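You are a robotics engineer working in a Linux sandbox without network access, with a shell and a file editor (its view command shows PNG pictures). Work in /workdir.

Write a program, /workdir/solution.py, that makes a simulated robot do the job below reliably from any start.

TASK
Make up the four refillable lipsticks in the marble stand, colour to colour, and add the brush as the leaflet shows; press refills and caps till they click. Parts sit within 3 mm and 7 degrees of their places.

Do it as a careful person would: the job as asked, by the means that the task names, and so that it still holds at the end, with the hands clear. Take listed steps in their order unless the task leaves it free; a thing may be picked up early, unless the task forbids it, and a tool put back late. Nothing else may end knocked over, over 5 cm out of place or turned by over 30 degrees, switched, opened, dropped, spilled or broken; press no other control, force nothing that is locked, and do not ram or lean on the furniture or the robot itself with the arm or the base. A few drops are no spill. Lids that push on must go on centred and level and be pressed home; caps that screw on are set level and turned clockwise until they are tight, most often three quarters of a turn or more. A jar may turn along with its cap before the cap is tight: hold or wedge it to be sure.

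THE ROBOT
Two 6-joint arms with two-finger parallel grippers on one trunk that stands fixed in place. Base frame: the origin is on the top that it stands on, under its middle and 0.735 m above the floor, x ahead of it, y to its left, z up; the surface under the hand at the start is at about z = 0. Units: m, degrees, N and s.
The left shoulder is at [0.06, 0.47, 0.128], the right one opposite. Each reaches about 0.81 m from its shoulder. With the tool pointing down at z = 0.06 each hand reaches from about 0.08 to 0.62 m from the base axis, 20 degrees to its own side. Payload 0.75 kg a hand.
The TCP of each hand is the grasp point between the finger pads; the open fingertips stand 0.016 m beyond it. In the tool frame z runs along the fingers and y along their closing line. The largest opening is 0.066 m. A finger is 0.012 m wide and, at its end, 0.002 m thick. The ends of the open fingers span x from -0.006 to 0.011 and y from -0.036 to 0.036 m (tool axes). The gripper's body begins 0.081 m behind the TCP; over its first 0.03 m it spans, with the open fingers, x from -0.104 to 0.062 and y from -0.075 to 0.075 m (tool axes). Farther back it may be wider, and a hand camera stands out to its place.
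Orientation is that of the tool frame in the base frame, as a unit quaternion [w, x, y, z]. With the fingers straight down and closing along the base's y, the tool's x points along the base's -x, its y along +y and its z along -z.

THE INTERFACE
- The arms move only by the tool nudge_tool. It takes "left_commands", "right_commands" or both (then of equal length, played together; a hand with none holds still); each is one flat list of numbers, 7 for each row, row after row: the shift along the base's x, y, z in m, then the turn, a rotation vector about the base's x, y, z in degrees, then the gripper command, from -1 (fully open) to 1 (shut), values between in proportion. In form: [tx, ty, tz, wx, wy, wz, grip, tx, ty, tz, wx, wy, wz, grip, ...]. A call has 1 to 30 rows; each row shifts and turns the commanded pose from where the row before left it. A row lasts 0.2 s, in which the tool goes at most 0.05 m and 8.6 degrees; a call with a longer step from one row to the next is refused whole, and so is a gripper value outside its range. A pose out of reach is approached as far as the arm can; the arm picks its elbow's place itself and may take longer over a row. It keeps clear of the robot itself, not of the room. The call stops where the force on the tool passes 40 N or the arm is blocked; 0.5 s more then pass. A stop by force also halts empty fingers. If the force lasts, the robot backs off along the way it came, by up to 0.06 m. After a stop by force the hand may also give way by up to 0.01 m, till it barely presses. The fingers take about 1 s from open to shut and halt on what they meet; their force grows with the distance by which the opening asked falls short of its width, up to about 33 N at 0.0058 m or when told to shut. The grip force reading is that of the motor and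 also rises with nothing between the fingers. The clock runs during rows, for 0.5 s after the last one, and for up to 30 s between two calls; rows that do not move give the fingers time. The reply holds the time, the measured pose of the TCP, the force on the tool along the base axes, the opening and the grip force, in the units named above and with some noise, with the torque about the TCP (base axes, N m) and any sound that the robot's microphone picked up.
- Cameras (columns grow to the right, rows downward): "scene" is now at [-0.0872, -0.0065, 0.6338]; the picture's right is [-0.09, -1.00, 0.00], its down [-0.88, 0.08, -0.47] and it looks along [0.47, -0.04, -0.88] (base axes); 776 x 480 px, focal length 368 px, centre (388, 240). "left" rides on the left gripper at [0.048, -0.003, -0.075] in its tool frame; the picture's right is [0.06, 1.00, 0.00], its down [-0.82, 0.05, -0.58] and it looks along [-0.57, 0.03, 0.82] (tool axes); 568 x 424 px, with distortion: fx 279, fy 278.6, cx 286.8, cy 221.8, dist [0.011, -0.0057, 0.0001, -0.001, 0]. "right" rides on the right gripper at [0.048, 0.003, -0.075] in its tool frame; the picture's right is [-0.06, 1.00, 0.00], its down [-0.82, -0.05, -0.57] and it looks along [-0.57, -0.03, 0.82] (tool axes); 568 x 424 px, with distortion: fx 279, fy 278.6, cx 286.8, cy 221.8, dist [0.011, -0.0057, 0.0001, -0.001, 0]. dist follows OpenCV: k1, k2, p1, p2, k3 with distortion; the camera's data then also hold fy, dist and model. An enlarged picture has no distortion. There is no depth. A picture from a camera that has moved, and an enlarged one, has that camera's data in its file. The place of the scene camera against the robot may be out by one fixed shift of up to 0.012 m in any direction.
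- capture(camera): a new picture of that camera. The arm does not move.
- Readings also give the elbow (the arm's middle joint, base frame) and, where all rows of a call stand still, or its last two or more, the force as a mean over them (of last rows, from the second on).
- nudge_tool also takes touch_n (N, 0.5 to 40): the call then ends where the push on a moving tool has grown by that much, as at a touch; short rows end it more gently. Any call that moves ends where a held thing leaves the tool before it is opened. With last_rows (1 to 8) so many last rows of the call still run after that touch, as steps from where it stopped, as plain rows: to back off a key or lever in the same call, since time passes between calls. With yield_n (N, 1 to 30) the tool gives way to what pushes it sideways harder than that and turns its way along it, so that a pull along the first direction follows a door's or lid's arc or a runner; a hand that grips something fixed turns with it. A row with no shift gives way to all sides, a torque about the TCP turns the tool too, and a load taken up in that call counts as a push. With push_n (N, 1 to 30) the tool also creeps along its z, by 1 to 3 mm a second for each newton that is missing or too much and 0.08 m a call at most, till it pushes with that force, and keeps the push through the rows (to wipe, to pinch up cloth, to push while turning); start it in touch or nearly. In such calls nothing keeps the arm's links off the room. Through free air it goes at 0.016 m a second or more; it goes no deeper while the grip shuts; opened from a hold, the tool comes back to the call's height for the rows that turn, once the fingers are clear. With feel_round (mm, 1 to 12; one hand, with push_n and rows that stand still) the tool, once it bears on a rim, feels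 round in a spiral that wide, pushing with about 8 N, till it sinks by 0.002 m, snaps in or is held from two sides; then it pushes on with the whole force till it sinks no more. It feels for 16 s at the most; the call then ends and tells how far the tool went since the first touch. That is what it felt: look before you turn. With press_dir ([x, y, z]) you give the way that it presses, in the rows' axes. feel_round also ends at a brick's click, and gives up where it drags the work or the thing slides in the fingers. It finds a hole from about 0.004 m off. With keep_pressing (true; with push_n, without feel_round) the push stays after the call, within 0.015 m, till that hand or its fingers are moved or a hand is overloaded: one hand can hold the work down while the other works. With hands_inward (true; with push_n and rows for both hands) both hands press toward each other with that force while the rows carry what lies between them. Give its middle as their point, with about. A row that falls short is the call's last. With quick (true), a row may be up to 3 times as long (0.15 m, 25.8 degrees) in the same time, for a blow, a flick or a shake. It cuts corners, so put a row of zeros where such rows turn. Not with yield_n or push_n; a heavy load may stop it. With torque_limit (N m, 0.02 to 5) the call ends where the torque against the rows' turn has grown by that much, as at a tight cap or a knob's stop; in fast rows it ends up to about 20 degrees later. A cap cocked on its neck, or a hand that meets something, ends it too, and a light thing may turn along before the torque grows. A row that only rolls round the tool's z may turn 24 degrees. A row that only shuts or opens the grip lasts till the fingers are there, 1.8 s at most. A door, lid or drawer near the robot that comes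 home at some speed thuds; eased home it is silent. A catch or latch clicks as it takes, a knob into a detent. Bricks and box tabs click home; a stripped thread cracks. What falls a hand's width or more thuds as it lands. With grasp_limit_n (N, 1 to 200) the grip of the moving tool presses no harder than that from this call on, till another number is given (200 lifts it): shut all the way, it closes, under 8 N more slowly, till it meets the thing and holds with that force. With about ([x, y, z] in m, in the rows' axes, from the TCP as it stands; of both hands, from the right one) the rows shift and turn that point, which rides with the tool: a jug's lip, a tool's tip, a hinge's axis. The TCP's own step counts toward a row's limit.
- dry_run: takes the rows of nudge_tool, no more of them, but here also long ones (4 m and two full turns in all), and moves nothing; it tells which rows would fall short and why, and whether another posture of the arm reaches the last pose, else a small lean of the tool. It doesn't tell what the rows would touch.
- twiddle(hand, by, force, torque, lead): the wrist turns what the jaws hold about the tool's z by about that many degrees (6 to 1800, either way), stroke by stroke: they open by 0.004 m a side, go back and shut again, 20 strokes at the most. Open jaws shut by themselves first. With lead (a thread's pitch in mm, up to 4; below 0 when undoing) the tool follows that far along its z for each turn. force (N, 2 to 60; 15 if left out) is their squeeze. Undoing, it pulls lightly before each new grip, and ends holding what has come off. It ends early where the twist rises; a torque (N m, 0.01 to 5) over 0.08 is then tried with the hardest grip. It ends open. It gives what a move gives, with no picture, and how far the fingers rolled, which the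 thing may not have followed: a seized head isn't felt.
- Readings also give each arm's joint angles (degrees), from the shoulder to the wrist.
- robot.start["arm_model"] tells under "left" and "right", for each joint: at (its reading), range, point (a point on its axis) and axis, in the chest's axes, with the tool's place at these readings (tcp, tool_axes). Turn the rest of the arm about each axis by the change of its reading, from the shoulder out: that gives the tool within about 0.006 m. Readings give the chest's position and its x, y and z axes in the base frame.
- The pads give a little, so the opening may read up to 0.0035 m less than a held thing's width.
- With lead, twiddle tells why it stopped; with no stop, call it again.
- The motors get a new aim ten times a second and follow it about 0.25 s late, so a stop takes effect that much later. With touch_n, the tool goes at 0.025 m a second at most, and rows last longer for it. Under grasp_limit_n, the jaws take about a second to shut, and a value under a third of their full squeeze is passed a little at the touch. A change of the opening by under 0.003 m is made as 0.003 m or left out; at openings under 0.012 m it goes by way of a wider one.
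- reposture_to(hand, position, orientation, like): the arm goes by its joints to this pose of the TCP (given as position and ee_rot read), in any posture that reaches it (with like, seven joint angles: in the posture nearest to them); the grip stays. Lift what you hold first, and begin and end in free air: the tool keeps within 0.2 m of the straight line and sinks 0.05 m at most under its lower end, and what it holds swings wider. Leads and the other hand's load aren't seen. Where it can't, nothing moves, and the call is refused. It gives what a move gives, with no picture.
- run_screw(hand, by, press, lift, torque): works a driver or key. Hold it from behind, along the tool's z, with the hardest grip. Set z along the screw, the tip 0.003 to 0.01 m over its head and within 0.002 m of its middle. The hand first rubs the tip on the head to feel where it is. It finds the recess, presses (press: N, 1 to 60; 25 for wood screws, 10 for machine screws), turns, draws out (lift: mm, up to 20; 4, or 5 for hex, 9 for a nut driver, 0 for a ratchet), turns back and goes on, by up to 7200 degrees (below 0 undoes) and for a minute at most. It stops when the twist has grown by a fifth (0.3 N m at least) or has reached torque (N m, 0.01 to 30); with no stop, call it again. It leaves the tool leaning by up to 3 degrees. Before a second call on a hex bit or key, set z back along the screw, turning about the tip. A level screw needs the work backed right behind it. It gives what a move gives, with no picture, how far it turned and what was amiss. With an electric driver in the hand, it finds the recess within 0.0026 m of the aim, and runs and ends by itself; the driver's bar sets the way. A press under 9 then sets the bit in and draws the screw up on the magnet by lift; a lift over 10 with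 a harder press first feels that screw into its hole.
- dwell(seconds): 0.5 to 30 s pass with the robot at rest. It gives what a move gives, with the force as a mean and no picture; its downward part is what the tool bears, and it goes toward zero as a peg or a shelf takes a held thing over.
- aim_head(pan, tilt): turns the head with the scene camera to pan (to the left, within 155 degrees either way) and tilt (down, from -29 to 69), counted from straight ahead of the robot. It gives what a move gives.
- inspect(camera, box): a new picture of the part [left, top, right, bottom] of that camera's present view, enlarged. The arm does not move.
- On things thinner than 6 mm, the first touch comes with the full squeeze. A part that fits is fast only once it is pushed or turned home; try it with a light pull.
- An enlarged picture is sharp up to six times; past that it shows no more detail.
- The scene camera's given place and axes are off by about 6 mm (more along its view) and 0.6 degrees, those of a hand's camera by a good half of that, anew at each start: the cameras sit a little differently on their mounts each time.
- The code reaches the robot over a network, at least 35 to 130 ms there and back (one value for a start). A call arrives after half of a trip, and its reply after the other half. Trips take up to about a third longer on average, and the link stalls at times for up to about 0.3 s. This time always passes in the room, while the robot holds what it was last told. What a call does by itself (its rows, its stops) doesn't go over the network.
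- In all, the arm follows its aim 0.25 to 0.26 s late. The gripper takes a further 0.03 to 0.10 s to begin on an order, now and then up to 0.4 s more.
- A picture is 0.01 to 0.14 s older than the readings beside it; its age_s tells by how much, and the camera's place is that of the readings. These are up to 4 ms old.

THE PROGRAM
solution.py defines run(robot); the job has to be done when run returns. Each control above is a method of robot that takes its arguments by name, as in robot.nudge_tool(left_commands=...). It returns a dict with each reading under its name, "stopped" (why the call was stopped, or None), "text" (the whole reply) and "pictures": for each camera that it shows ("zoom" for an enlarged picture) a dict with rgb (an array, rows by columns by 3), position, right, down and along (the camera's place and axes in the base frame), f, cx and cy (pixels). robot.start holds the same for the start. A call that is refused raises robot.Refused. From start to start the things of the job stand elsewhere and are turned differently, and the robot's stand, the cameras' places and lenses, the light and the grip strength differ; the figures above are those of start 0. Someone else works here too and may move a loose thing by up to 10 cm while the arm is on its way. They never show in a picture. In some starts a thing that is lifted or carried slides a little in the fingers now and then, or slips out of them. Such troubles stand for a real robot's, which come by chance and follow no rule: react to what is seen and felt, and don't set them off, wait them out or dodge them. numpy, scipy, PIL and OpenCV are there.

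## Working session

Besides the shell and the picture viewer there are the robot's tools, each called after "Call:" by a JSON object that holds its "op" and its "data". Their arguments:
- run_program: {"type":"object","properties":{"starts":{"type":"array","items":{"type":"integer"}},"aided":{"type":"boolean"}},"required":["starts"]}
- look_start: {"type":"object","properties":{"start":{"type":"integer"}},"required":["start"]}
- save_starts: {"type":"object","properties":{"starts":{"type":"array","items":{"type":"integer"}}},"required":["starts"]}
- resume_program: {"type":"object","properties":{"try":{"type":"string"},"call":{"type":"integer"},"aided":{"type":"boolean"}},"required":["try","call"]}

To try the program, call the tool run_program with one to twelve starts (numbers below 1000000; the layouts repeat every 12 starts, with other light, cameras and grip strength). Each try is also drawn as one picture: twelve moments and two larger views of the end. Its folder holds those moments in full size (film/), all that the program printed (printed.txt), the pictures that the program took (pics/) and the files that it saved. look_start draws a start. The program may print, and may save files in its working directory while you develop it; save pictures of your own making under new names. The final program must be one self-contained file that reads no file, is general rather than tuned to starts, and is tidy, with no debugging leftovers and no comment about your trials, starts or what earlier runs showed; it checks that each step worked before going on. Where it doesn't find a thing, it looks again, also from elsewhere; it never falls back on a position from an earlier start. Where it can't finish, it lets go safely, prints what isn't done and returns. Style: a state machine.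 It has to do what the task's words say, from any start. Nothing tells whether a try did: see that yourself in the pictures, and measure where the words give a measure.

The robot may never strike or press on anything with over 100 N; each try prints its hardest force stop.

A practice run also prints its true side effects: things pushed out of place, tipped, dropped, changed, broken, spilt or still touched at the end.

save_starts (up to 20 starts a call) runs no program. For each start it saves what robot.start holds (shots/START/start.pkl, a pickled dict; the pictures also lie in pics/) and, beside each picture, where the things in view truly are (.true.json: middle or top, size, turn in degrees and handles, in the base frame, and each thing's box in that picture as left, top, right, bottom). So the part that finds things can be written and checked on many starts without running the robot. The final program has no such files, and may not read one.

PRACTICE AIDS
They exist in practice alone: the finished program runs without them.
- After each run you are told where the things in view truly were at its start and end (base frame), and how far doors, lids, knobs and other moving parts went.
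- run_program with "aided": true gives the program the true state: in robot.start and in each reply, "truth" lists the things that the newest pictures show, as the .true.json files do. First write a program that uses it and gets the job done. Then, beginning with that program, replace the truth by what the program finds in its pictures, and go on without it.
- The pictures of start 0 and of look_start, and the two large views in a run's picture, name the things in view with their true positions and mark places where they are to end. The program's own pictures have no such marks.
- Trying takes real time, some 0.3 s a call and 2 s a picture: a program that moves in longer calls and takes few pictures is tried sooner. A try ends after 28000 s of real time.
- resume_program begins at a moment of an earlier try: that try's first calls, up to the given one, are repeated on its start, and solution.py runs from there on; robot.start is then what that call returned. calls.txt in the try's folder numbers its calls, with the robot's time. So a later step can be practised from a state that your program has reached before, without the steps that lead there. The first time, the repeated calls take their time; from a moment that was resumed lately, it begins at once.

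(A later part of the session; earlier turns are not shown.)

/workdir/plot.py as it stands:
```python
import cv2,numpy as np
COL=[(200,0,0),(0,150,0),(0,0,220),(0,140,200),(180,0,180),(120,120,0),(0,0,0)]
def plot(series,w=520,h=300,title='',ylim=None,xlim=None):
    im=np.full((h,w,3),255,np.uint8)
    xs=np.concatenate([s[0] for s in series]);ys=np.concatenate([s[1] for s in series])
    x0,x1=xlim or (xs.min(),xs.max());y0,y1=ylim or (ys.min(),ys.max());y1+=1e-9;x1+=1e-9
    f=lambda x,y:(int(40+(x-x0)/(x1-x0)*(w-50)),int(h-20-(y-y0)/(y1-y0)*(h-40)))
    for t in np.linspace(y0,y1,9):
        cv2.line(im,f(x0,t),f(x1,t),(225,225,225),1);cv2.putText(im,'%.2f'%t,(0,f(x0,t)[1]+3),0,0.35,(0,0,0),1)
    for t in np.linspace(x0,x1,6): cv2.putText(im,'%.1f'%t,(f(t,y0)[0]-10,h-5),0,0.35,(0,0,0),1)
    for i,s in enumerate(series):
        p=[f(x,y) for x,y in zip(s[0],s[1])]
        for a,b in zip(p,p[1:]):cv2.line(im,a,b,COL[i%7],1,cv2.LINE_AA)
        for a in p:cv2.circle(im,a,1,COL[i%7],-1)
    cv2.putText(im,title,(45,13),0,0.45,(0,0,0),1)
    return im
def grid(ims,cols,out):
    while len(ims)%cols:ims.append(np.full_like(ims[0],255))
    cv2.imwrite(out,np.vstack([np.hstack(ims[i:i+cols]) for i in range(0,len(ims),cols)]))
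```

View /workdir/v/a.png

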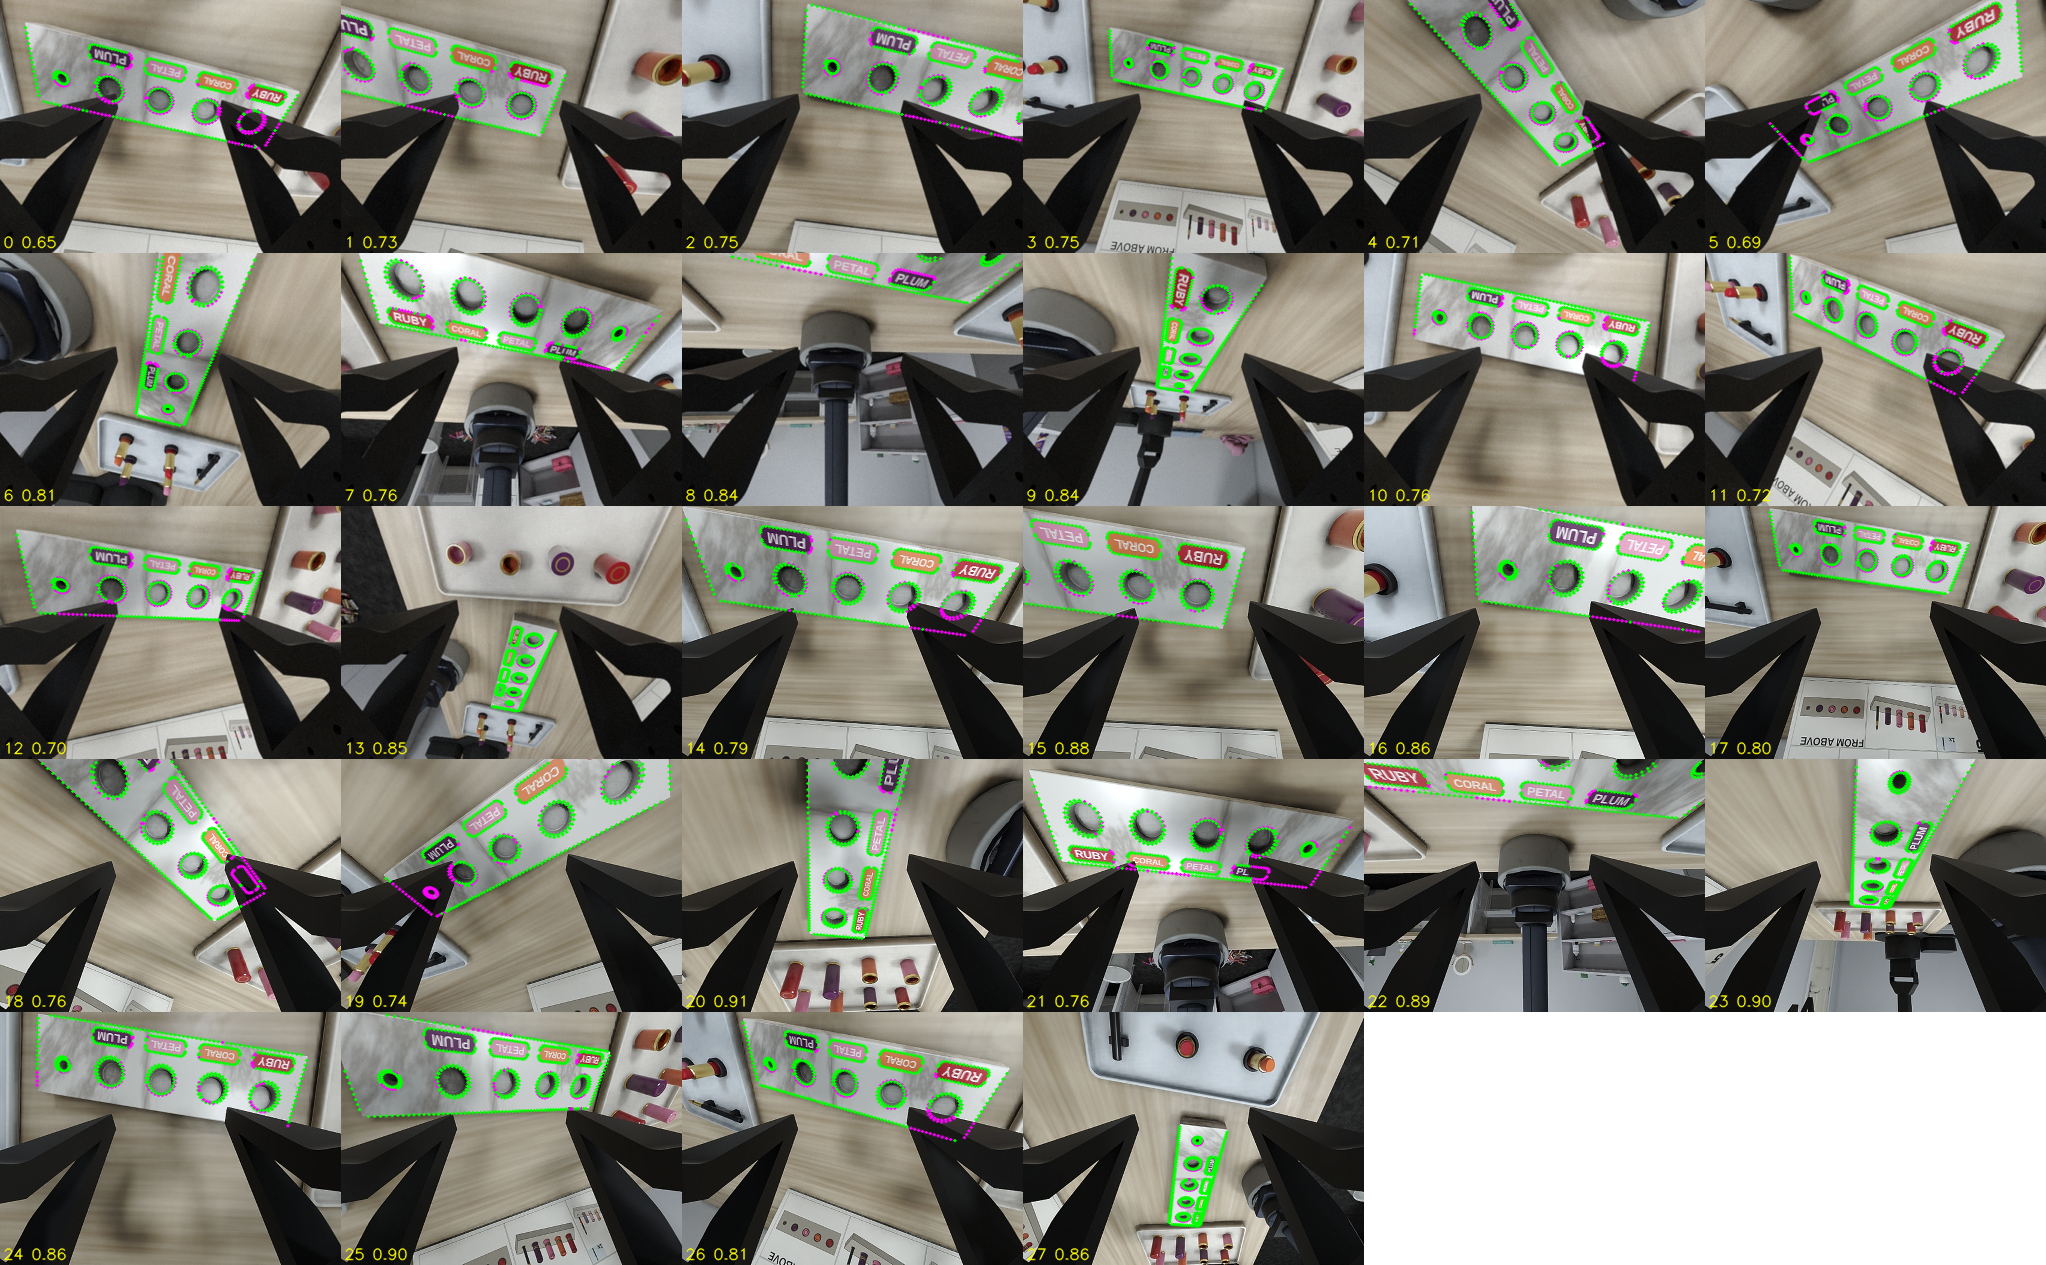

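```bash
cd /workdir && ls && wc -l src/*.py && cat src/geom.py src/shapes.py
```

```text
an1.py
an2.py
an3.py
an4.py
an5.py
base0.py
cal1.py
cal2.py
dev.py
e.py
hid.pkl
kin0.py
mont.py
pics
plot.py
runs
shots
solution.py
src
standfits.pkl
start0
t.py
v
vis0.py
   81 src/geom.py
  170 src/shapes.py
  173 src/vision.py
  424 total
import itertools

import cv2
import numpy as np
from scipy.ndimage import gaussian_filter1d
from scipy.optimize import least_squares
from scipy.spatial.transform import Rotation

MM = 0.001
DEG = np.pi / 180
X, Y, Z = np.eye(3)


# ---------------------------------------------------------------- geometry

def unit(v):
    v = np.asarray(v, float)
    return v / np.maximum(np.linalg.norm(v, axis=-1, keepdims=True), 1e-12)


def norm(v):
    return float(np.linalg.norm(v))


def rot(vector):
    return Rotation.from_rotvec(vector).as_matrix()


def rotvec(R):
    return Rotation.from_matrix(R).as_rotvec()


def angle(a, b):
    return float(np.arccos(np.clip(unit(a) @ unit(b), -1, 1)))


def swing(a, b):
    """The least rotation that takes direction a to direction b."""
    axis = np.cross(a, b)
    if norm(axis) < 1e-9:
        axis = np.cross(a, X if abs(unit(a)[0]) < 0.9 else Y)
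    return rot(unit(axis) * angle(a, b))


def pose(R, p):
    T = np.eye(4)
    T[:3, :3], T[:3, 3] = R, p
    return T


def shift(p):
    return pose(np.eye(3), p)


def inv(T):
    return pose(T[:3, :3].T, -T[:3, :3].T @ T[:3, 3])


def apply(T, points):
    return np.asarray(points) @ T[:3, :3].T + T[:3, 3]


def nudged(T, step, pivot):
    """T shifted by step[:3] and turned by step[3:] about the pivot."""
    R = rot(step[3:])
    return pose(R, pivot + step[:3] - R @ pivot) @ T


def twist(goal, now):
    """Shift and rotation vector that take pose now to pose goal."""
    return np.r_[goal[:3, 3] - now[:3, 3], rotvec(goal[:3, :3] @ now[:3, :3].T)]


def heading(v):
    return float(np.arctan2(v[1], v[0]))


def wrap(a):
    return (a + np.pi) % (2 * np.pi) - np.pi


# ---------------------------------------------------------------- what the things look like

COLOURS = ("ruby", "coral", "petal", "plum")
GOLD, BLACK, HAIR, NOTHING, OWN = range(4, 9)         # materials; 0 to 3 are the colours
TINTS = unit([(160, 35, 45), (200, 95, 55), (195, 105, 155), (75, 30, 75), (170, 145, 70), (1, 1, 1),
              (160, 115, 70), (1, 1, 1)])


class Edges:
    """Points on edges with their tangents, and what changes across each: the tint, and the brightness,
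    either in a known sense (light) or in any sense (contrast)."""

    def __init__(self, points, tangents, tint=(0, 0, 0), light=0, contrast=0):
        count = len(points)
        self.table = np.c_[points, np.broadcast_to(tangents, (count, 3)), np.broadcast_to(tint, (count, 3)),
                           np.broadcast_to(light, count), np.broadcast_to(contrast, count)]

    @staticmethod
    def join(pieces):
        return np.vstack([piece.table for piece in pieces])


class Turned:
    """A round part. Its outline is given as (radius, height, material of the next stretch), in mm from its foot;
    edges above the height 'exact' are not the same all round and are left out."""

    def __init__(self, outline, colour=None, exact=np.inf):
        table = np.array(outline, float)
        self.r, self.z, self.exact = table[:, 0] * MM, table[:, 1] * MM, exact * MM
        self.material = np.array([colour if m == OWN else m for m in table[:-1, 2]] + [NOTHING], int)
        self.shown = sorted(set(self.material) - {HAIR, NOTHING})
        self.radius, self.length = self.r.max(), self.z.max()
        self.middle = self.length / 2 * Z
        self.box = np.array(list(itertools.product(*[(-self.radius, self.radius)] * 2, (0, self.length))))

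    def cast(self, eye, rays):
        """Depth and material at which each ray from the eye meets the part (all in the part's frame)."""
        d = rays.reshape(-1, 1, 3)
        r0, z0, dr, dz = self.r[:-1], self.z[:-1], np.diff(self.r), np.diff(self.z)
        dz = np.where(np.abs(dz) < 2e-6, 2e-6, dz)
        slope = dr / dz
        at_eye, rate = r0 + slope * (eye[2] - z0), slope * d[..., 2]
        a = d[..., 0] ** 2 + d[..., 1] ** 2 - rate ** 2
        b = d[..., 0] * eye[0] + d[..., 1] * eye[1] - rate * at_eye
        root = b * b - a * (eye[0] ** 2 + eye[1] ** 2 - at_eye ** 2)
        depth = np.full(a.shape, np.inf)
        for sign in (-1, 1):
            t = (-b + sign * np.sqrt(np.maximum(root, 0))) / np.where(a == 0, 1e-12, a)
            along = (eye[2] + t * d[..., 2] - z0) / dz
            depth = np.where((root >= 0) & (t > 0) & (along >= 0) & (along <= 1), np.minimum(t, depth), depth)
        first, depth = depth.argmin(1), depth.min(1)
        material = np.where(np.isfinite(depth), self.material[first], NOTHING)
        return depth.reshape(rays.shape[:-1]), material.reshape(rays.shape[:-1])

    def lines(self, eye):
        """Points and tangents on the part's circles and on its flanks as seen from the eye."""
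        facing, reach = heading(eye), np.hypot(eye[0], eye[1])
        turn = facing + np.arange(48) * np.pi / 24
        out, side = np.c_[np.cos(turn), np.sin(turn), 0 * turn], np.c_[-np.sin(turn), np.cos(turn), 0 * turn]
        points = [(r * out + z * Z)[::1 if r > 6 * MM else 2] for r, z in zip(self.r, self.z) if r > MM]
        tangents = [side[::48 // len(circle)] for circle in points]
        for r0, r1, z0, z1 in zip(self.r, self.r[1:], self.z, self.z[1:]):
            if z1 - z0 > 2.5 * MM:
                slope = (r1 - r0) / (z1 - z0)
                spread = np.arccos(np.clip((r0 + slope * (eye[2] - z0)) / max(reach, 1e-6), -1, 1))
                share = np.linspace(0, 1, int((z1 - z0) / (1.8 * MM)) + 3)[1:-1, None]
                for a in (facing - spread, facing + spread):
                    out = np.array([np.cos(a), np.sin(a), 0])
                    run = (r1 - r0) * out + (z1 - z0) * Z
                    points.append(r0 * out + z0 * Z + share * run)
                    tangents.append(np.tile(unit(run), (len(share), 1)))
        return np.vstack(points), np.vstack(tangents)

    def sides(self, eye, points, tangents):
        """The materials seen on both sides of each line point, and whether it is a visible edge."""
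        rays = points - eye
        across = unit(np.cross(rays, tangents)) * 0.04 * MM
        (near_a, a), (near_b, b) = self.cast(eye, rays - across), self.cast(eye, rays + across)
        unhidden = np.maximum(near_a, near_b) > 1 - 0.4 * MM / np.linalg.norm(rays, axis=1)
        return a, b, (a != b) & unhidden & (points[:, 2] <= self.exact)

    def edges(self, eye):
        points, tangents = self.lines(eye)
        a, b, seen = self.sides(eye, points, tangents)
        outline, dark = (a == NOTHING) | (b == NOTHING), (a == BLACK) * 1.0 - (b == BLACK)
        tint = unit(TINTS[b] - TINTS[a]) * np.where(outline, 0.5, 1)[:, None]
        return Edges(points, tangents, tint, dark, 0.6 * outline * (dark == 0)).table[seen]


class Stand:
    """The top of the marble stand: x runs from the ruby socket to the brush's hole, z is up."""

    height, half_size = 26 * MM, np.array([125, 35]) * MM
    sockets = np.array([(-96, 6, 0), (-46, 6, 0), (4, 6, 0), (54, 6, 0), (100, 6, 0)]) * MM
    labels = sockets[:4] + np.array([0, -30.5, 0.1]) * MM
    label_half, label_round = np.array([18.65, 6.75]) * MM, 4.5 * MM
    bores, chamfer = np.array([12.6] * 4 + [5.6]) * MM, 1.4 * MM
    shown, middle = [0, 1, 2, 3], labels.mean(0)
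    box = np.array(list(itertools.product((-120, 78), (-36, -13), (0,)))) * MM

    def cast(self, eye, rays):
        depth = -eye[2] / np.minimum(rays[..., 2], -1e-6)
        spot = eye[:2] + depth[..., None] * rays[..., :2]
        material = np.full(depth.shape, NOTHING)
        for colour, label in enumerate(self.labels):
            beyond = np.maximum(np.abs(spot - label[:2]) - self.label_half + self.label_round, 0)
            material[np.linalg.norm(beyond, axis=-1) < self.label_round] = colour
        return depth, material

    def edges(self, eye):
        pieces = []
        (a, b), r = self.label_half - self.label_round, self.label_round
        along = np.linspace(-a, a, 12)[:, None] * X - (b + r) * Y
        turn = np.array([-65, -40, -15, 0, 0, 15, 40, 65]) * DEG
        corner = np.c_[a + r * np.cos(turn), np.repeat([-b, b], 4) + r * np.sin(turn), 0 * turn]
        for label, tint in zip(self.labels, TINTS):
            for k in (1, -1):
                pieces.append(Edges(label + k * along, -k * X, -unit(TINTS[NOTHING] - tint), -0.3))
                pieces.append(Edges(label + k * corner, k * np.c_[np.sin(turn), -np.cos(turn), 0 * turn],
                                    -unit(TINTS[NOTHING] - tint), -0.3))
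        turn = np.arange(24) * np.pi / 12
        out, side = np.c_[np.cos(turn), np.sin(turn), 0 * turn], np.c_[-np.sin(turn), np.cos(turn), 0 * turn]
        for socket, bore in zip(self.sockets, self.bores):
            pieces.append(Edges(socket + (bore + self.chamfer) * out, side, light=1))
            pieces.append(Edges(socket + bore * out - self.chamfer * Z, side, light=1))
        wood = unit(TINTS[GOLD] - TINTS[NOTHING])
        for k in (1, -1):
            for normal, run, (reach, half) in ((Y, -X, self.half_size[::-1]), (X, Y, self.half_size)):
                if k * normal @ eye < reach:
                    spots = np.arange(4 * MM - half, half - 3 * MM, 4 * MM)[:, None] * run + k * reach * normal
                    pieces.append(Edges(spots, k * run, wood, -0.5))
        return Edges.join(pieces)


class Fingers:
    """The outlines of the two fingertips in the tool's frame, at a given opening."""

    middle = np.array([3.5, 0, 16]) * MM

    def __init__(self, gap):
        self.gap = gap

    def edges(self, eye=None):
        front, back = np.array([8.5, -0.1, 16]) * MM, np.array([-1.5, -0.1, 16]) * MM
        outer, inner = np.array([0.192, 0.46, -1]), np.array([-0.36, 0.101, -1])
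        share = np.linspace(0.05, 1, 16)[:, None]
        points = np.vstack([front + 1.63 * MM * Y + 26 * MM * share * outer,
                            front + share[1:-1] * (back - front), back + 36 * MM * share * inner])
        tangents = np.repeat([-unit(outer), -X, unit(inner)], (16, 14, 16), axis=0)
        return Edges.join(Edges((points + self.gap / 2 * Y) * [1, k, 1], k * tangents * [1, k, 1], light=1)
                          for k in (1, -1))


OUTLINES = {
    "case": [(0, 0, OWN), (11.2, 0, OWN), (12, 0.8, OWN), (12, 26, GOLD), (12, 29.5, GOLD), (11.5, 30, GOLD),
             (10.5, 30, GOLD), (9.1, 28.5, OWN), (9.1, 8, OWN), (0, 8, OWN)],
    "refill": [(0, 0, OWN), (7.5, 0, OWN), (8.5, 1, OWN), (8.5, 14, GOLD), (8.5, 41, GOLD), (7.5, 42, GOLD),
               (6.4, 42, OWN), (6.4, 49, OWN), (3, 55, OWN), (0, 56, OWN)],
    "cap": [(0, 44, OWN), (9.1, 44, OWN), (9.1, 1.5, GOLD), (10.5, 0, GOLD), (12, 0, GOLD), (12, 3.2, OWN),
            (12, 46, OWN), (11, 47, OWN), (7.6, 47, GOLD), (6.25, 47, OWN), (0, 47, OWN)],
    "brush": [(0, 0, BLACK), (3.8, 0, BLACK), (5, 1.2, BLACK), (5, 87.7, GOLD), (4.8, 87.7, GOLD), (3.85, 110, GOLD),
              (2.3, 110, HAIR), (2.75, 116, HAIR), (0.7, 126, HAIR), (0, 126, HAIR)],
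}
STAND = Stand()


def shape_of(kind, colour):
    return Turned(OUTLINES[kind], colour, exact={"refill": 42, "brush": 110}.get(kind, np.inf))
```

```bash
cd /workdir && cat src/vision.py
```

```text
# ---------------------------------------------------------------- pictures

def ramp(x, middle, width):
    return np.clip((x - middle) / width + 0.5, 0, 1)


def band(x, low, high, width):
    return ramp(x, low, width) * ramp(-x, -high, width)


class View:
    """One picture with its lens. Poses handed to it are in the camera's frame."""

    def __init__(self, picture):
        self.rgb = picture["rgb"]
        self.size = np.array(self.rgb.shape[1::-1])
        self.image = cv2.GaussianBlur(self.rgb.astype(np.float32), (0, 0), 0.7)
        self.f, self.centre = picture["f"], np.array([picture["cx"], picture["cy"]]) - 0.5
        axes = np.array([picture[k] for k in ("right", "down", "along")]).T
        self.given = pose(Rotation.from_matrix(axes).as_matrix(), picture["position"])
        hue, vivid, value = cv2.split(cv2.cvtColor(self.image / 255, cv2.COLOR_RGB2HSV))
        hue = (hue + 180) % 360 - 180
        lit = ramp(value, 0.07, 0.06)
        self.maps = [band(hue, -19, 7, 8) * ramp(vivid, 0.3, 0.15) * lit,
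                     band(hue, 7, 29, 6) * ramp(vivid, 0.38, 0.12) * lit,
                     band(hue, -45, -17, 8) * ramp(vivid, 0.2, 0.12) * ramp(value, 0.25, 0.15),
                     band(hue, -100, -38, 8) * ramp(vivid, 0.2, 0.15) * lit * ramp(-value, -0.65, 0.2),
                     band(hue, 34, 62, 6) * ramp(vivid, 0.42, 0.12) * lit,
                     ramp(-value, -0.24, 0.1)]

    def project(self, points):
        points = np.asarray(points)
        return points[..., :2] / np.maximum(points[..., 2:], 5 * MM) * self.f + self.centre

    def rays(self, pixels):
        flat = (np.asarray(pixels, float) - self.centre) / self.f
        return np.concatenate([flat, np.ones_like(flat[..., :1])], -1)

    def holds(self, pixels, margin=4):
        return ((pixels > margin) & (pixels < self.size - 1 - margin)).all(-1)

    def normals(self, points, tangents):
        pixels = self.project(points)
        run = unit(self.project(points + 1e-5 * tangents) - pixels)
        return pixels, run[:, ::-1] * [-1, 1]

    def edge_strength(self, pixels, normals, table, steps):
        """How much each edge point's profile along its normal looks like the expected edge, step by step."""
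        line = pixels[:, None] + steps[:, None] * normals[:, None]
        aside = normals[:, None, ::-1] * [-1.3, 1.3]
        profile = sum(cv2.remap(self.image, np.float32(line + k * aside), None, cv2.INTER_LINEAR,
                                borderMode=cv2.BORDER_REPLICATE) for k in (-1, 0, 1)) / 3
        tint = 300 * profile / (np.linalg.norm(profile, axis=2, keepdims=True) + 30)
        change, tint = (2 * gaussian_filter1d(p, 1.4, axis=1, order=1) for p in (profile, tint))
        return (np.einsum("nmc,nc->nm", tint, table[:, 6:9]) + table[:, 9:10] * change.sum(2) / np.sqrt(3)
                + table[:, 10:11] * np.linalg.norm(change, axis=2))

    def find_edges(self, pixels, normals, table, reach):
        """Offsets along the normals, and strengths, of the three likeliest edges near each point."""
        steps = np.arange(-reach - 3, reach + 3.01, 0.5)
        strength = self.edge_strength(pixels, normals, table, steps)
        before, here, after = strength[:, :-2], strength[:, 1:-1], strength[:, 2:]
        peaks = here * ((here > before) & (here >= after) & (here > 1) & (np.abs(steps[1:-1]) <= reach))
        best = np.argsort(-peaks, axis=1)[:, :3]
        before, here, after, peaks = (np.take_along_axis(a, best, 1) for a in (before, here, after, peaks))
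        return steps[1:-1][best] + 0.25 * (before - after) / np.minimum(before - 2 * here + after, -1e-3), peaks

    def paint(self, shape, T, pixels):
        back = inv(T)
        return shape.cast(back[:3, 3], self.rays(pixels) @ back[:3, :3].T)[1]

    def match(self, shape, T, radius):
        """Slide the shape's colours over the picture by up to radius (m). Returns their best overlap and that pose."""
        middle = apply(T, shape.middle)
        if middle[2] < 20 * MM:
            return 0.0, T
        per_mm = self.f * MM / middle[2]
        step = max(1, round(0.9 * per_mm))
        rim, reach = int(np.ceil(2.5 * per_mm / step)), int(np.ceil(radius / MM * per_mm / step))
        corners, cells = self.project(apply(T, shape.box)) / step, self.size // step
        low = np.maximum(corners.min(0).astype(int) - rim, -reach)
        high = np.minimum(corners.max(0).astype(int) + rim + 2, cells + reach)
        if (high - low).min() < 3:
            return 0.0, T
        grid = np.stack(np.meshgrid(*map(np.arange, low, high)), -1)
        painted = self.paint(shape, T, (grid + 0.5) * step - 0.5)
        around = cv2.dilate(np.float32(painted != NOTHING), np.ones((2 * rim + 1, 2 * rim + 1)))
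        start, stop = np.clip(low - reach, 0, cells), np.clip(high + reach, 0, cells)
        if (stop - start).min() < 1:
            return 0.0, T
        pad = list(zip(start - low + reach, high + reach - stop))[::-1]
        overlap, total, weights = 0, 1e-3, [np.float32(painted == m) for m in shape.shown]
        for material, wanted in zip(shape.shown, weights):
            cut = self.maps[material][start[1] * step:stop[1] * step, start[0] * step:stop[0] * step]
            seen = np.pad(cv2.resize(cut, tuple(stop - start), interpolation=cv2.INTER_AREA), pad)
            share = 1 / np.sqrt(wanted.sum() + 0.05 * around.sum() + 1)
            overlap += 2 * share * cv2.matchTemplate(seen, wanted, cv2.TM_CCORR)
            total += share * (cv2.matchTemplate(seen, around, cv2.TM_CCORR) + wanted.sum())
        _, score, _, best = cv2.minMaxLoc(overlap / total)
        return score, shift(np.r_[(np.array(best) - reach) * step * middle[2] / self.f, 0]) @ T

    def search(self, shape, guesses, radius):
        """The best match over several guesses at the pose."""
        _, T = max((self.match(shape, T, radius) for T in guesses), key=lambda found: found[0])
        return self.match(shape, T, min(radius, 5 * MM))

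    def fit(self, shape, T, reaches, trust, prior=None, usable=None):
        """Draw the shape's edges onto those of the picture, looking less far (reaches, pixels) in each round.

        trust (6 x 6) holds the pose to the prior, as a shift of the shape's middle and a turn about it;
        usable(points) tells which edge points are not hidden. Returns the pose and the share of edges that fit."""
        prior, share = T if prior is None else prior, 0.0
        for reach in reaches:
            table = shape.edges(inv(T)[:3, 3])
            points, pivot = apply(T, table[:, :3]), apply(T, shape.middle)
            pixels, normals = self.normals(points, table[:, 3:6] @ T[:3, :3].T)
            use = self.holds(pixels) & (points[:, 2] > 20 * MM) & (True if usable is None else usable(points))
            if use.sum() < 20:
                return T, 0.0
            table, points, pixels, normals = table[use], points[use], pixels[use], normals[use]
            offsets, strength = self.find_edges(pixels, normals, table, reach)
            pull = np.c_[normals, -(normals * (pixels - self.centre)).sum(1) / self.f] * self.f / points[:, 2:]
            J = np.c_[pull, np.cross(points - pivot, pull)]
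            merit = strength / (strength + 5) * np.sqrt(strength / (strength.max(1, keepdims=True) + 1e-6))
            drift = np.r_[pivot - apply(prior, shape.middle), twist(T, prior)[3:]]
            step = np.zeros(6)
            for spread in np.geomspace(0.6 * reach, max(0.55, 0.15 * reach), 7):
                likely = merit * np.exp(-0.5 * ((offsets - (J @ step)[:, None]) / spread) ** 2)
                likely /= likely.sum(1, keepdims=True) + 0.15
                weight = 0.25 / spread ** 2
                step = np.linalg.solve(weight * (J.T * likely.sum(1)) @ J + trust,
                                       weight * J.T @ (likely * offsets).sum(1) - trust @ drift)
            T, share = nudged(T, step, pivot), float(np.mean(likely.sum(1) > 0.4))
            self.trace = pixels + normals * (J @ step)[:, None], likely.sum(1)  #DEV
        return T, share


def trust(position, turn, frame=np.eye(3)):
    """Weights for a pose known to within these shifts (mm) and turns (degrees) along the frame's axes."""
    weights = np.zeros((6, 6))
    weights[:3, :3] = frame / (np.ones(3) * position * MM) ** 2 @ frame.T
    weights[3:, 3:] = frame / (np.ones(3) * turn * DEG) ** 2 @ frame.T
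    return weights


def find_fingers(view, tool, gap):
    """The tool's pose in its camera's frame, from the fingertips in the picture."""
    fingers = Fingers(gap)
    table = fingers.edges()
    bright = cv2.GaussianBlur(np.log(view.image.mean(2) + 15), (0, 0), 2)
    shifts = np.array(list(itertools.product(np.arange(-12, 12.1, 0.8), np.arange(-12, 12.1, 0.8),
                                             np.arange(-14, 14.1, 2)))) * MM
    points = apply(tool, table[::2, :3])
    normals = view.normals(points, table[::2, 3:6] @ tool[:3, :3].T)[1]
    pixels = np.float32(view.project(points + shifts[:, None]))
    outside, inside = (cv2.remap(bright, pixels + np.float32(k * normals), None, cv2.INTER_LINEAR,
                                 borderMode=cv2.BORDER_REPLICATE) for k in (4, -4))
    start = shift(shifts[np.clip(outside - inside, -0.6, 0.6).sum(1).argmax()]) @ tool
    return view.fit(fingers, start, (7, 4, 2.5), trust(10, 0.3), prior=tool)


def find_stand(view, T, radius, usable=None, turn=5):
    """The stand near pose T, which is good to about radius (m) and turn (degrees)."""
    middle = apply(T, STAND.middle)
    spins = np.arange(-2, 3) * turn * 0.7 * DEG if radius > 6 * MM else [0]
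    depths = np.arange(-2, 3) * radius * 0.25 if radius > 6 * MM else [0]
    score, start = view.search(STAND, [nudged(T, np.r_[depth * unit(middle), spin * T[:3, 2]], middle)
                                       for spin in spins for depth in depths], radius)
    scale = view.f * MM / max(apply(start, STAND.middle)[2], 50 * MM)
    found, share = view.fit(STAND, start, (2.5 * scale + 2, 1.5 * scale + 2, 4, 2.5, 2), trust(30, turn), usable=usable)
    return found, share * (score > 0.3)
```

```bash
cd /workdir && cat dev.py base0.py kin0.py an5.py; cat e.py
```

```text
import pickle,json,glob,os,sys,time
for _f in ('geom','shapes','vision','arm','job'):
    if os.path.exists(f'/workdir/src/{_f}.py'): exec(compile(open(f'/workdir/src/{_f}.py').read(),f'src/{_f}.py','exec'))
np.set_printoptions(precision=2,suppress=True,linewidth=200)
U=np.array([MM,MM,MM,DEG,DEG,DEG])
def qR(q): return Rotation.from_quat([q[1],q[2],q[3],q[0]]).as_matrix()
def drawv(view,s=1.5,trace=None,text=''):
    im=cv2.resize(view.rgb[...,::-1],None,fx=s,fy=s,interpolation=cv2.INTER_CUBIC)
    px,w=trace or getattr(view,'trace',([],[]))
    for p,k in zip(px,w):
        cv2.circle(im,tuple(int(v) for v in np.round(np.clip((p+0.5)*s-0.5,-9999,9999)*16)),16,(0,255,0) if k>0.4 else (255,0,255),-1,cv2.LINE_AA,4)
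    cv2.putText(im,text,(3,im.shape[0]-6),0,0.5,(0,255,255),1,cv2.LINE_AA)
    return im
from plot import *
import numpy as np, pickle, json
from scipy.spatial.transform import Rotation as Rot
def qR(q): return Rot.from_quat([q[1],q[2],q[3],q[0]]).as_matrix()
def Rz(d): return Rot.from_rotvec([0,0,np.radians(d)]).as_matrix()
def Rx(d): return Rot.from_rotvec([np.radians(d),0,0]).as_matrix()
def Ry(d): return Rot.from_rotvec([0,np.radians(d),0]).as_matrix()
DOWN=np.diag([-1.,1,-1])
LOG=[]
class Arm:
    def __init__(s,robot,name):
        s.robot=robot;s.n=name;s.g=-1;s.upd(robot.start)
    def upd(s,r):
        s.r=r;s.p=np.array(r[s.n+'_position']);s.R=qR(r[s.n+'_ee_rot']);s.q=np.array(r[s.n+'_joint angles']);s.F=np.array(r[s.n+'_force']);s.gap=r[s.n+'_finger_gap']
    def rows(s,rows,**k):
        r=s.robot.nudge_tool(**{s.n+'_commands':[float(x) for row in rows for x in row]},**k); s.upd(r)
        LOG.append(('move',s.n,np.array(rows),k,{a:b for a,b in r.items() if a not in('pictures',)}))
        return r
    def rel(s,d,w=(0,0,0),n=None,hold=0,step=0.03,**k):
        d=np.array(d,float);w=np.array(w,float)
        n=n or int(max(1,np.ceil(np.linalg.norm(d)/step),np.ceil(np.linalg.norm(w)/8)))
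        return s.rows([[*(d/n),*(w/n),s.g]]*n+[[0]*6+[s.g]]*hold,**k)
    def to(s,p,R=None,it=2,**k):
        for i in range(it):
            w=np.degrees(Rot.from_matrix(R@s.R.T).as_rotvec()) if R is not None else (0,0,0)
            r=s.rel(np.array(p)-s.p,w,hold=2,**k)
        return r
    def grip(s,g,**k):
        s.g=g; return s.rows([[0]*6+[g]]*2,**k)
    def show(s,t=''):
        print(t,'t=%.1f'%s.r['clock'],np.round(s.p*1000,1),np.round(np.degrees(Rot.from_matrix(s.R@DOWN.T).as_rotvec()),1),'F',s.F,'q',s.q[[0,1,3,4,5,6]],'gap',s.gap,s.r['stopped'] or '')
def save():
    pickle.dump(LOG,open('log.pkl','wb'))
def pic(robot,A,box=None,tag=''):
    r=robot.capture(camera=A.n) if box is None else robot.inspect(camera=A.n,box=box)
    p=list(r['pictures'].values())[0]
    LOG.append(('pic',A.n,tag,p,{a:b for a,b in A.r.items() if a!='pictures'},{a:b for a,b in r.items() if a!='pictures'}))
    return p
class Kin:
    """Forward and inverse kinematics of one arm, from robot.start["arm_model"]."""
    def __init__(s,model,chest):
        use=[i for i,(lo,hi) in enumerate(model['range']) if hi>lo]
        s.use=use
        s.at=np.radians(np.array(model['at'])[use]); s.rng=np.radians(np.array(model['range'])[use])
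        s.pt=np.array(model['point'])[use]+chest
        ax=np.array(model['axis'])[use]; s.ax=ax/np.linalg.norm(ax,axis=1)[:,None]
        s.tcp=np.array(model['tcp'])+chest
        s.R0=Rot.from_matrix(np.array(model['tool_axes']).T).as_matrix()
    def fk(s,q,full=False):
        R=np.eye(3);t=np.zeros(3);P=[];A=[]
        Rs=Rot.from_rotvec(s.ax*(q-s.at)[:,None]).as_matrix()
        for j in range(6):
            P.append(R@s.pt[j]+t);A.append(R@s.ax[j])
            t=t+R@(s.pt[j]-Rs[j]@s.pt[j]);R=R@Rs[j]
        p=R@s.tcp+t;R=R@s.R0
        if not full: return p,R
        A=np.array(A);P=np.array(P)
        return p,R,np.vstack([np.cross(A,p-P).T,A.T]),P,A
    def ik(s,p,R,q):
        q=np.array(q,float)
        for i in range(60):
            a,B,J,_,_=s.fk(q,True)
            e=np.r_[p-a,Rot.from_matrix(R@B.T).as_rotvec()]
            if np.abs(e).max()<1e-7:break
            d=np.linalg.solve(J.T@J+1e-6*np.eye(6),J.T@e); q+=d*min(1,0.3/np.abs(d).max())
        return q
from dev import *
out=[];ims=[]
for s in (0,5,8):
    st=pickle.load(open(f'shots/{s}/start.pkl','rb'));th=[t for t in json.load(open(f'shots/{s}/pics/000_scene.true.json'))['things'] if t['name']=='marble stand'][0]
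    Ts=pose(rot(Z*th['yaw']*DEG),[*th['centre'][:2],0.026])
    log=[e for e in pickle.load(open(f'runs/007_start{s}/log.pkl','rb')) if e[0]=='pic']
    for n in('left','right'):
        es=[e for e in log if e[1]==n];tool=lambda r:pose(qR(r[n+'_ee_rot']),r[n+'_position'])
        G=[inv(tool(e[4]))@View(e[3]).given for e in es]
        print('given mount spread',np.std([twist(g,G[0]) for g in G],0)/U, G[0][:3,3]/MM)
        v=View(es[-1][3]);t0=time.time();M,sh=find_fingers(v,inv(G[0]),es[-1][4][n+'_finger_gap']);print(s,n,'mount',twist(inv(M),G[0])/U,sh,time.time()-t0)
        for e in es[:-1]:
            v=View(e[3]);t0=time.time()
            T,sh=find_stand(v,M@inv(tool(e[4]))@Ts,30*MM)
            true=Ts@inv(T)@M
            print('  ',np.array(e[4][n+'_joint angles'])[[0,1,3,4,5,6]],twist(true,tool(e[4]))/U,'%.2f %.2fs'%(sh,time.time()-t0))
            out.append((s,n,e[4],true,sh,e[3],T,M));ims.append(drawv(v,0.6,text='%d %.2f'%(len(ims),sh)))
pickle.dump(out,open('hid.pkl','wb'))
grid(ims[:28],6,'v/a.png')
def run(robot):
    L=Arm(robot,'left');R=Arm(robot,'right')
    R.rel([0,-0.15,0])
    K=Kin(robot.start['arm_model']['left'],np.array(robot.start['chest position']))
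    out=[]
    for P in ([0.15,0.0,0.11],[0.1,0.24,0.11]):
        L.to(P,DOWN)
        q=K.ik(L.p,L.R,np.radians(L.q[K.use]));qa=q.copy()
        seq=[0.15]*14+[-0.15]*26+[0.15]*14+[0]*4+[-1,-1,0,0,1,1,0,0]
        for d in seq:
            p0,R0=K.fk(qa);qa=qa+np.radians(d)*np.array([1,1,-1,1,1,1]);p1,R1=K.fk(qa)
            L.rel(p1-p0,np.degrees(Rot.from_matrix(R1@R0.T).as_rotvec()),n=1,hold=1)
            out.append((np.degrees(qa-q),np.degrees(K.ik(L.p,L.R,qa)-q),L.q[K.use]-np.degrees(q),L.F))
    pickle.dump(out,open('id.pkl','wb'))
    for A,sg in ((L,1),(R,-1)):
        for P,Ro in (([0.15,0,0.10],DOWN),([0.16,0.08,0.09],DOWN),([0.16,-0.09,0.09],DOWN),([0.15,0,0.2],DOWN),([0.15,0,0.1],Rz(40)@DOWN),([0.15,0,0.1],Rz(-40)@DOWN),([0.15,0,0.1],Rz(-90*sg)@DOWN),
                     ([0.15,0,0.1],Rz(-180*sg)@DOWN),([0.13,0,0.1],Rz(-180*sg)@Ry(-35)@DOWN),([0.15,0.1*sg,0.1],Rz(-90*sg)@Ry(-30)@DOWN),([0.2,0.0,0.11],Ry(25)@DOWN),([0.15,0.05*sg,0.12],Rx(-25*sg)@DOWN),([0.15,-0.03*sg,0.12],Rx(20*sg)@DOWN),([0.15,0.2*sg,0.16],Rz(-90*sg)@DOWN)):
            A.to(P,Ro,it=1);A.rel([0,0,0],n=4);pic(robot,A,[0,0,568,424],tag='stand')
        A.to([0.3,0.2*sg,0.2],DOWN,it=1);A.rel([0,0,0],n=4);pic(robot,A,[130,100,430,324],tag='finger')
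    save()
```

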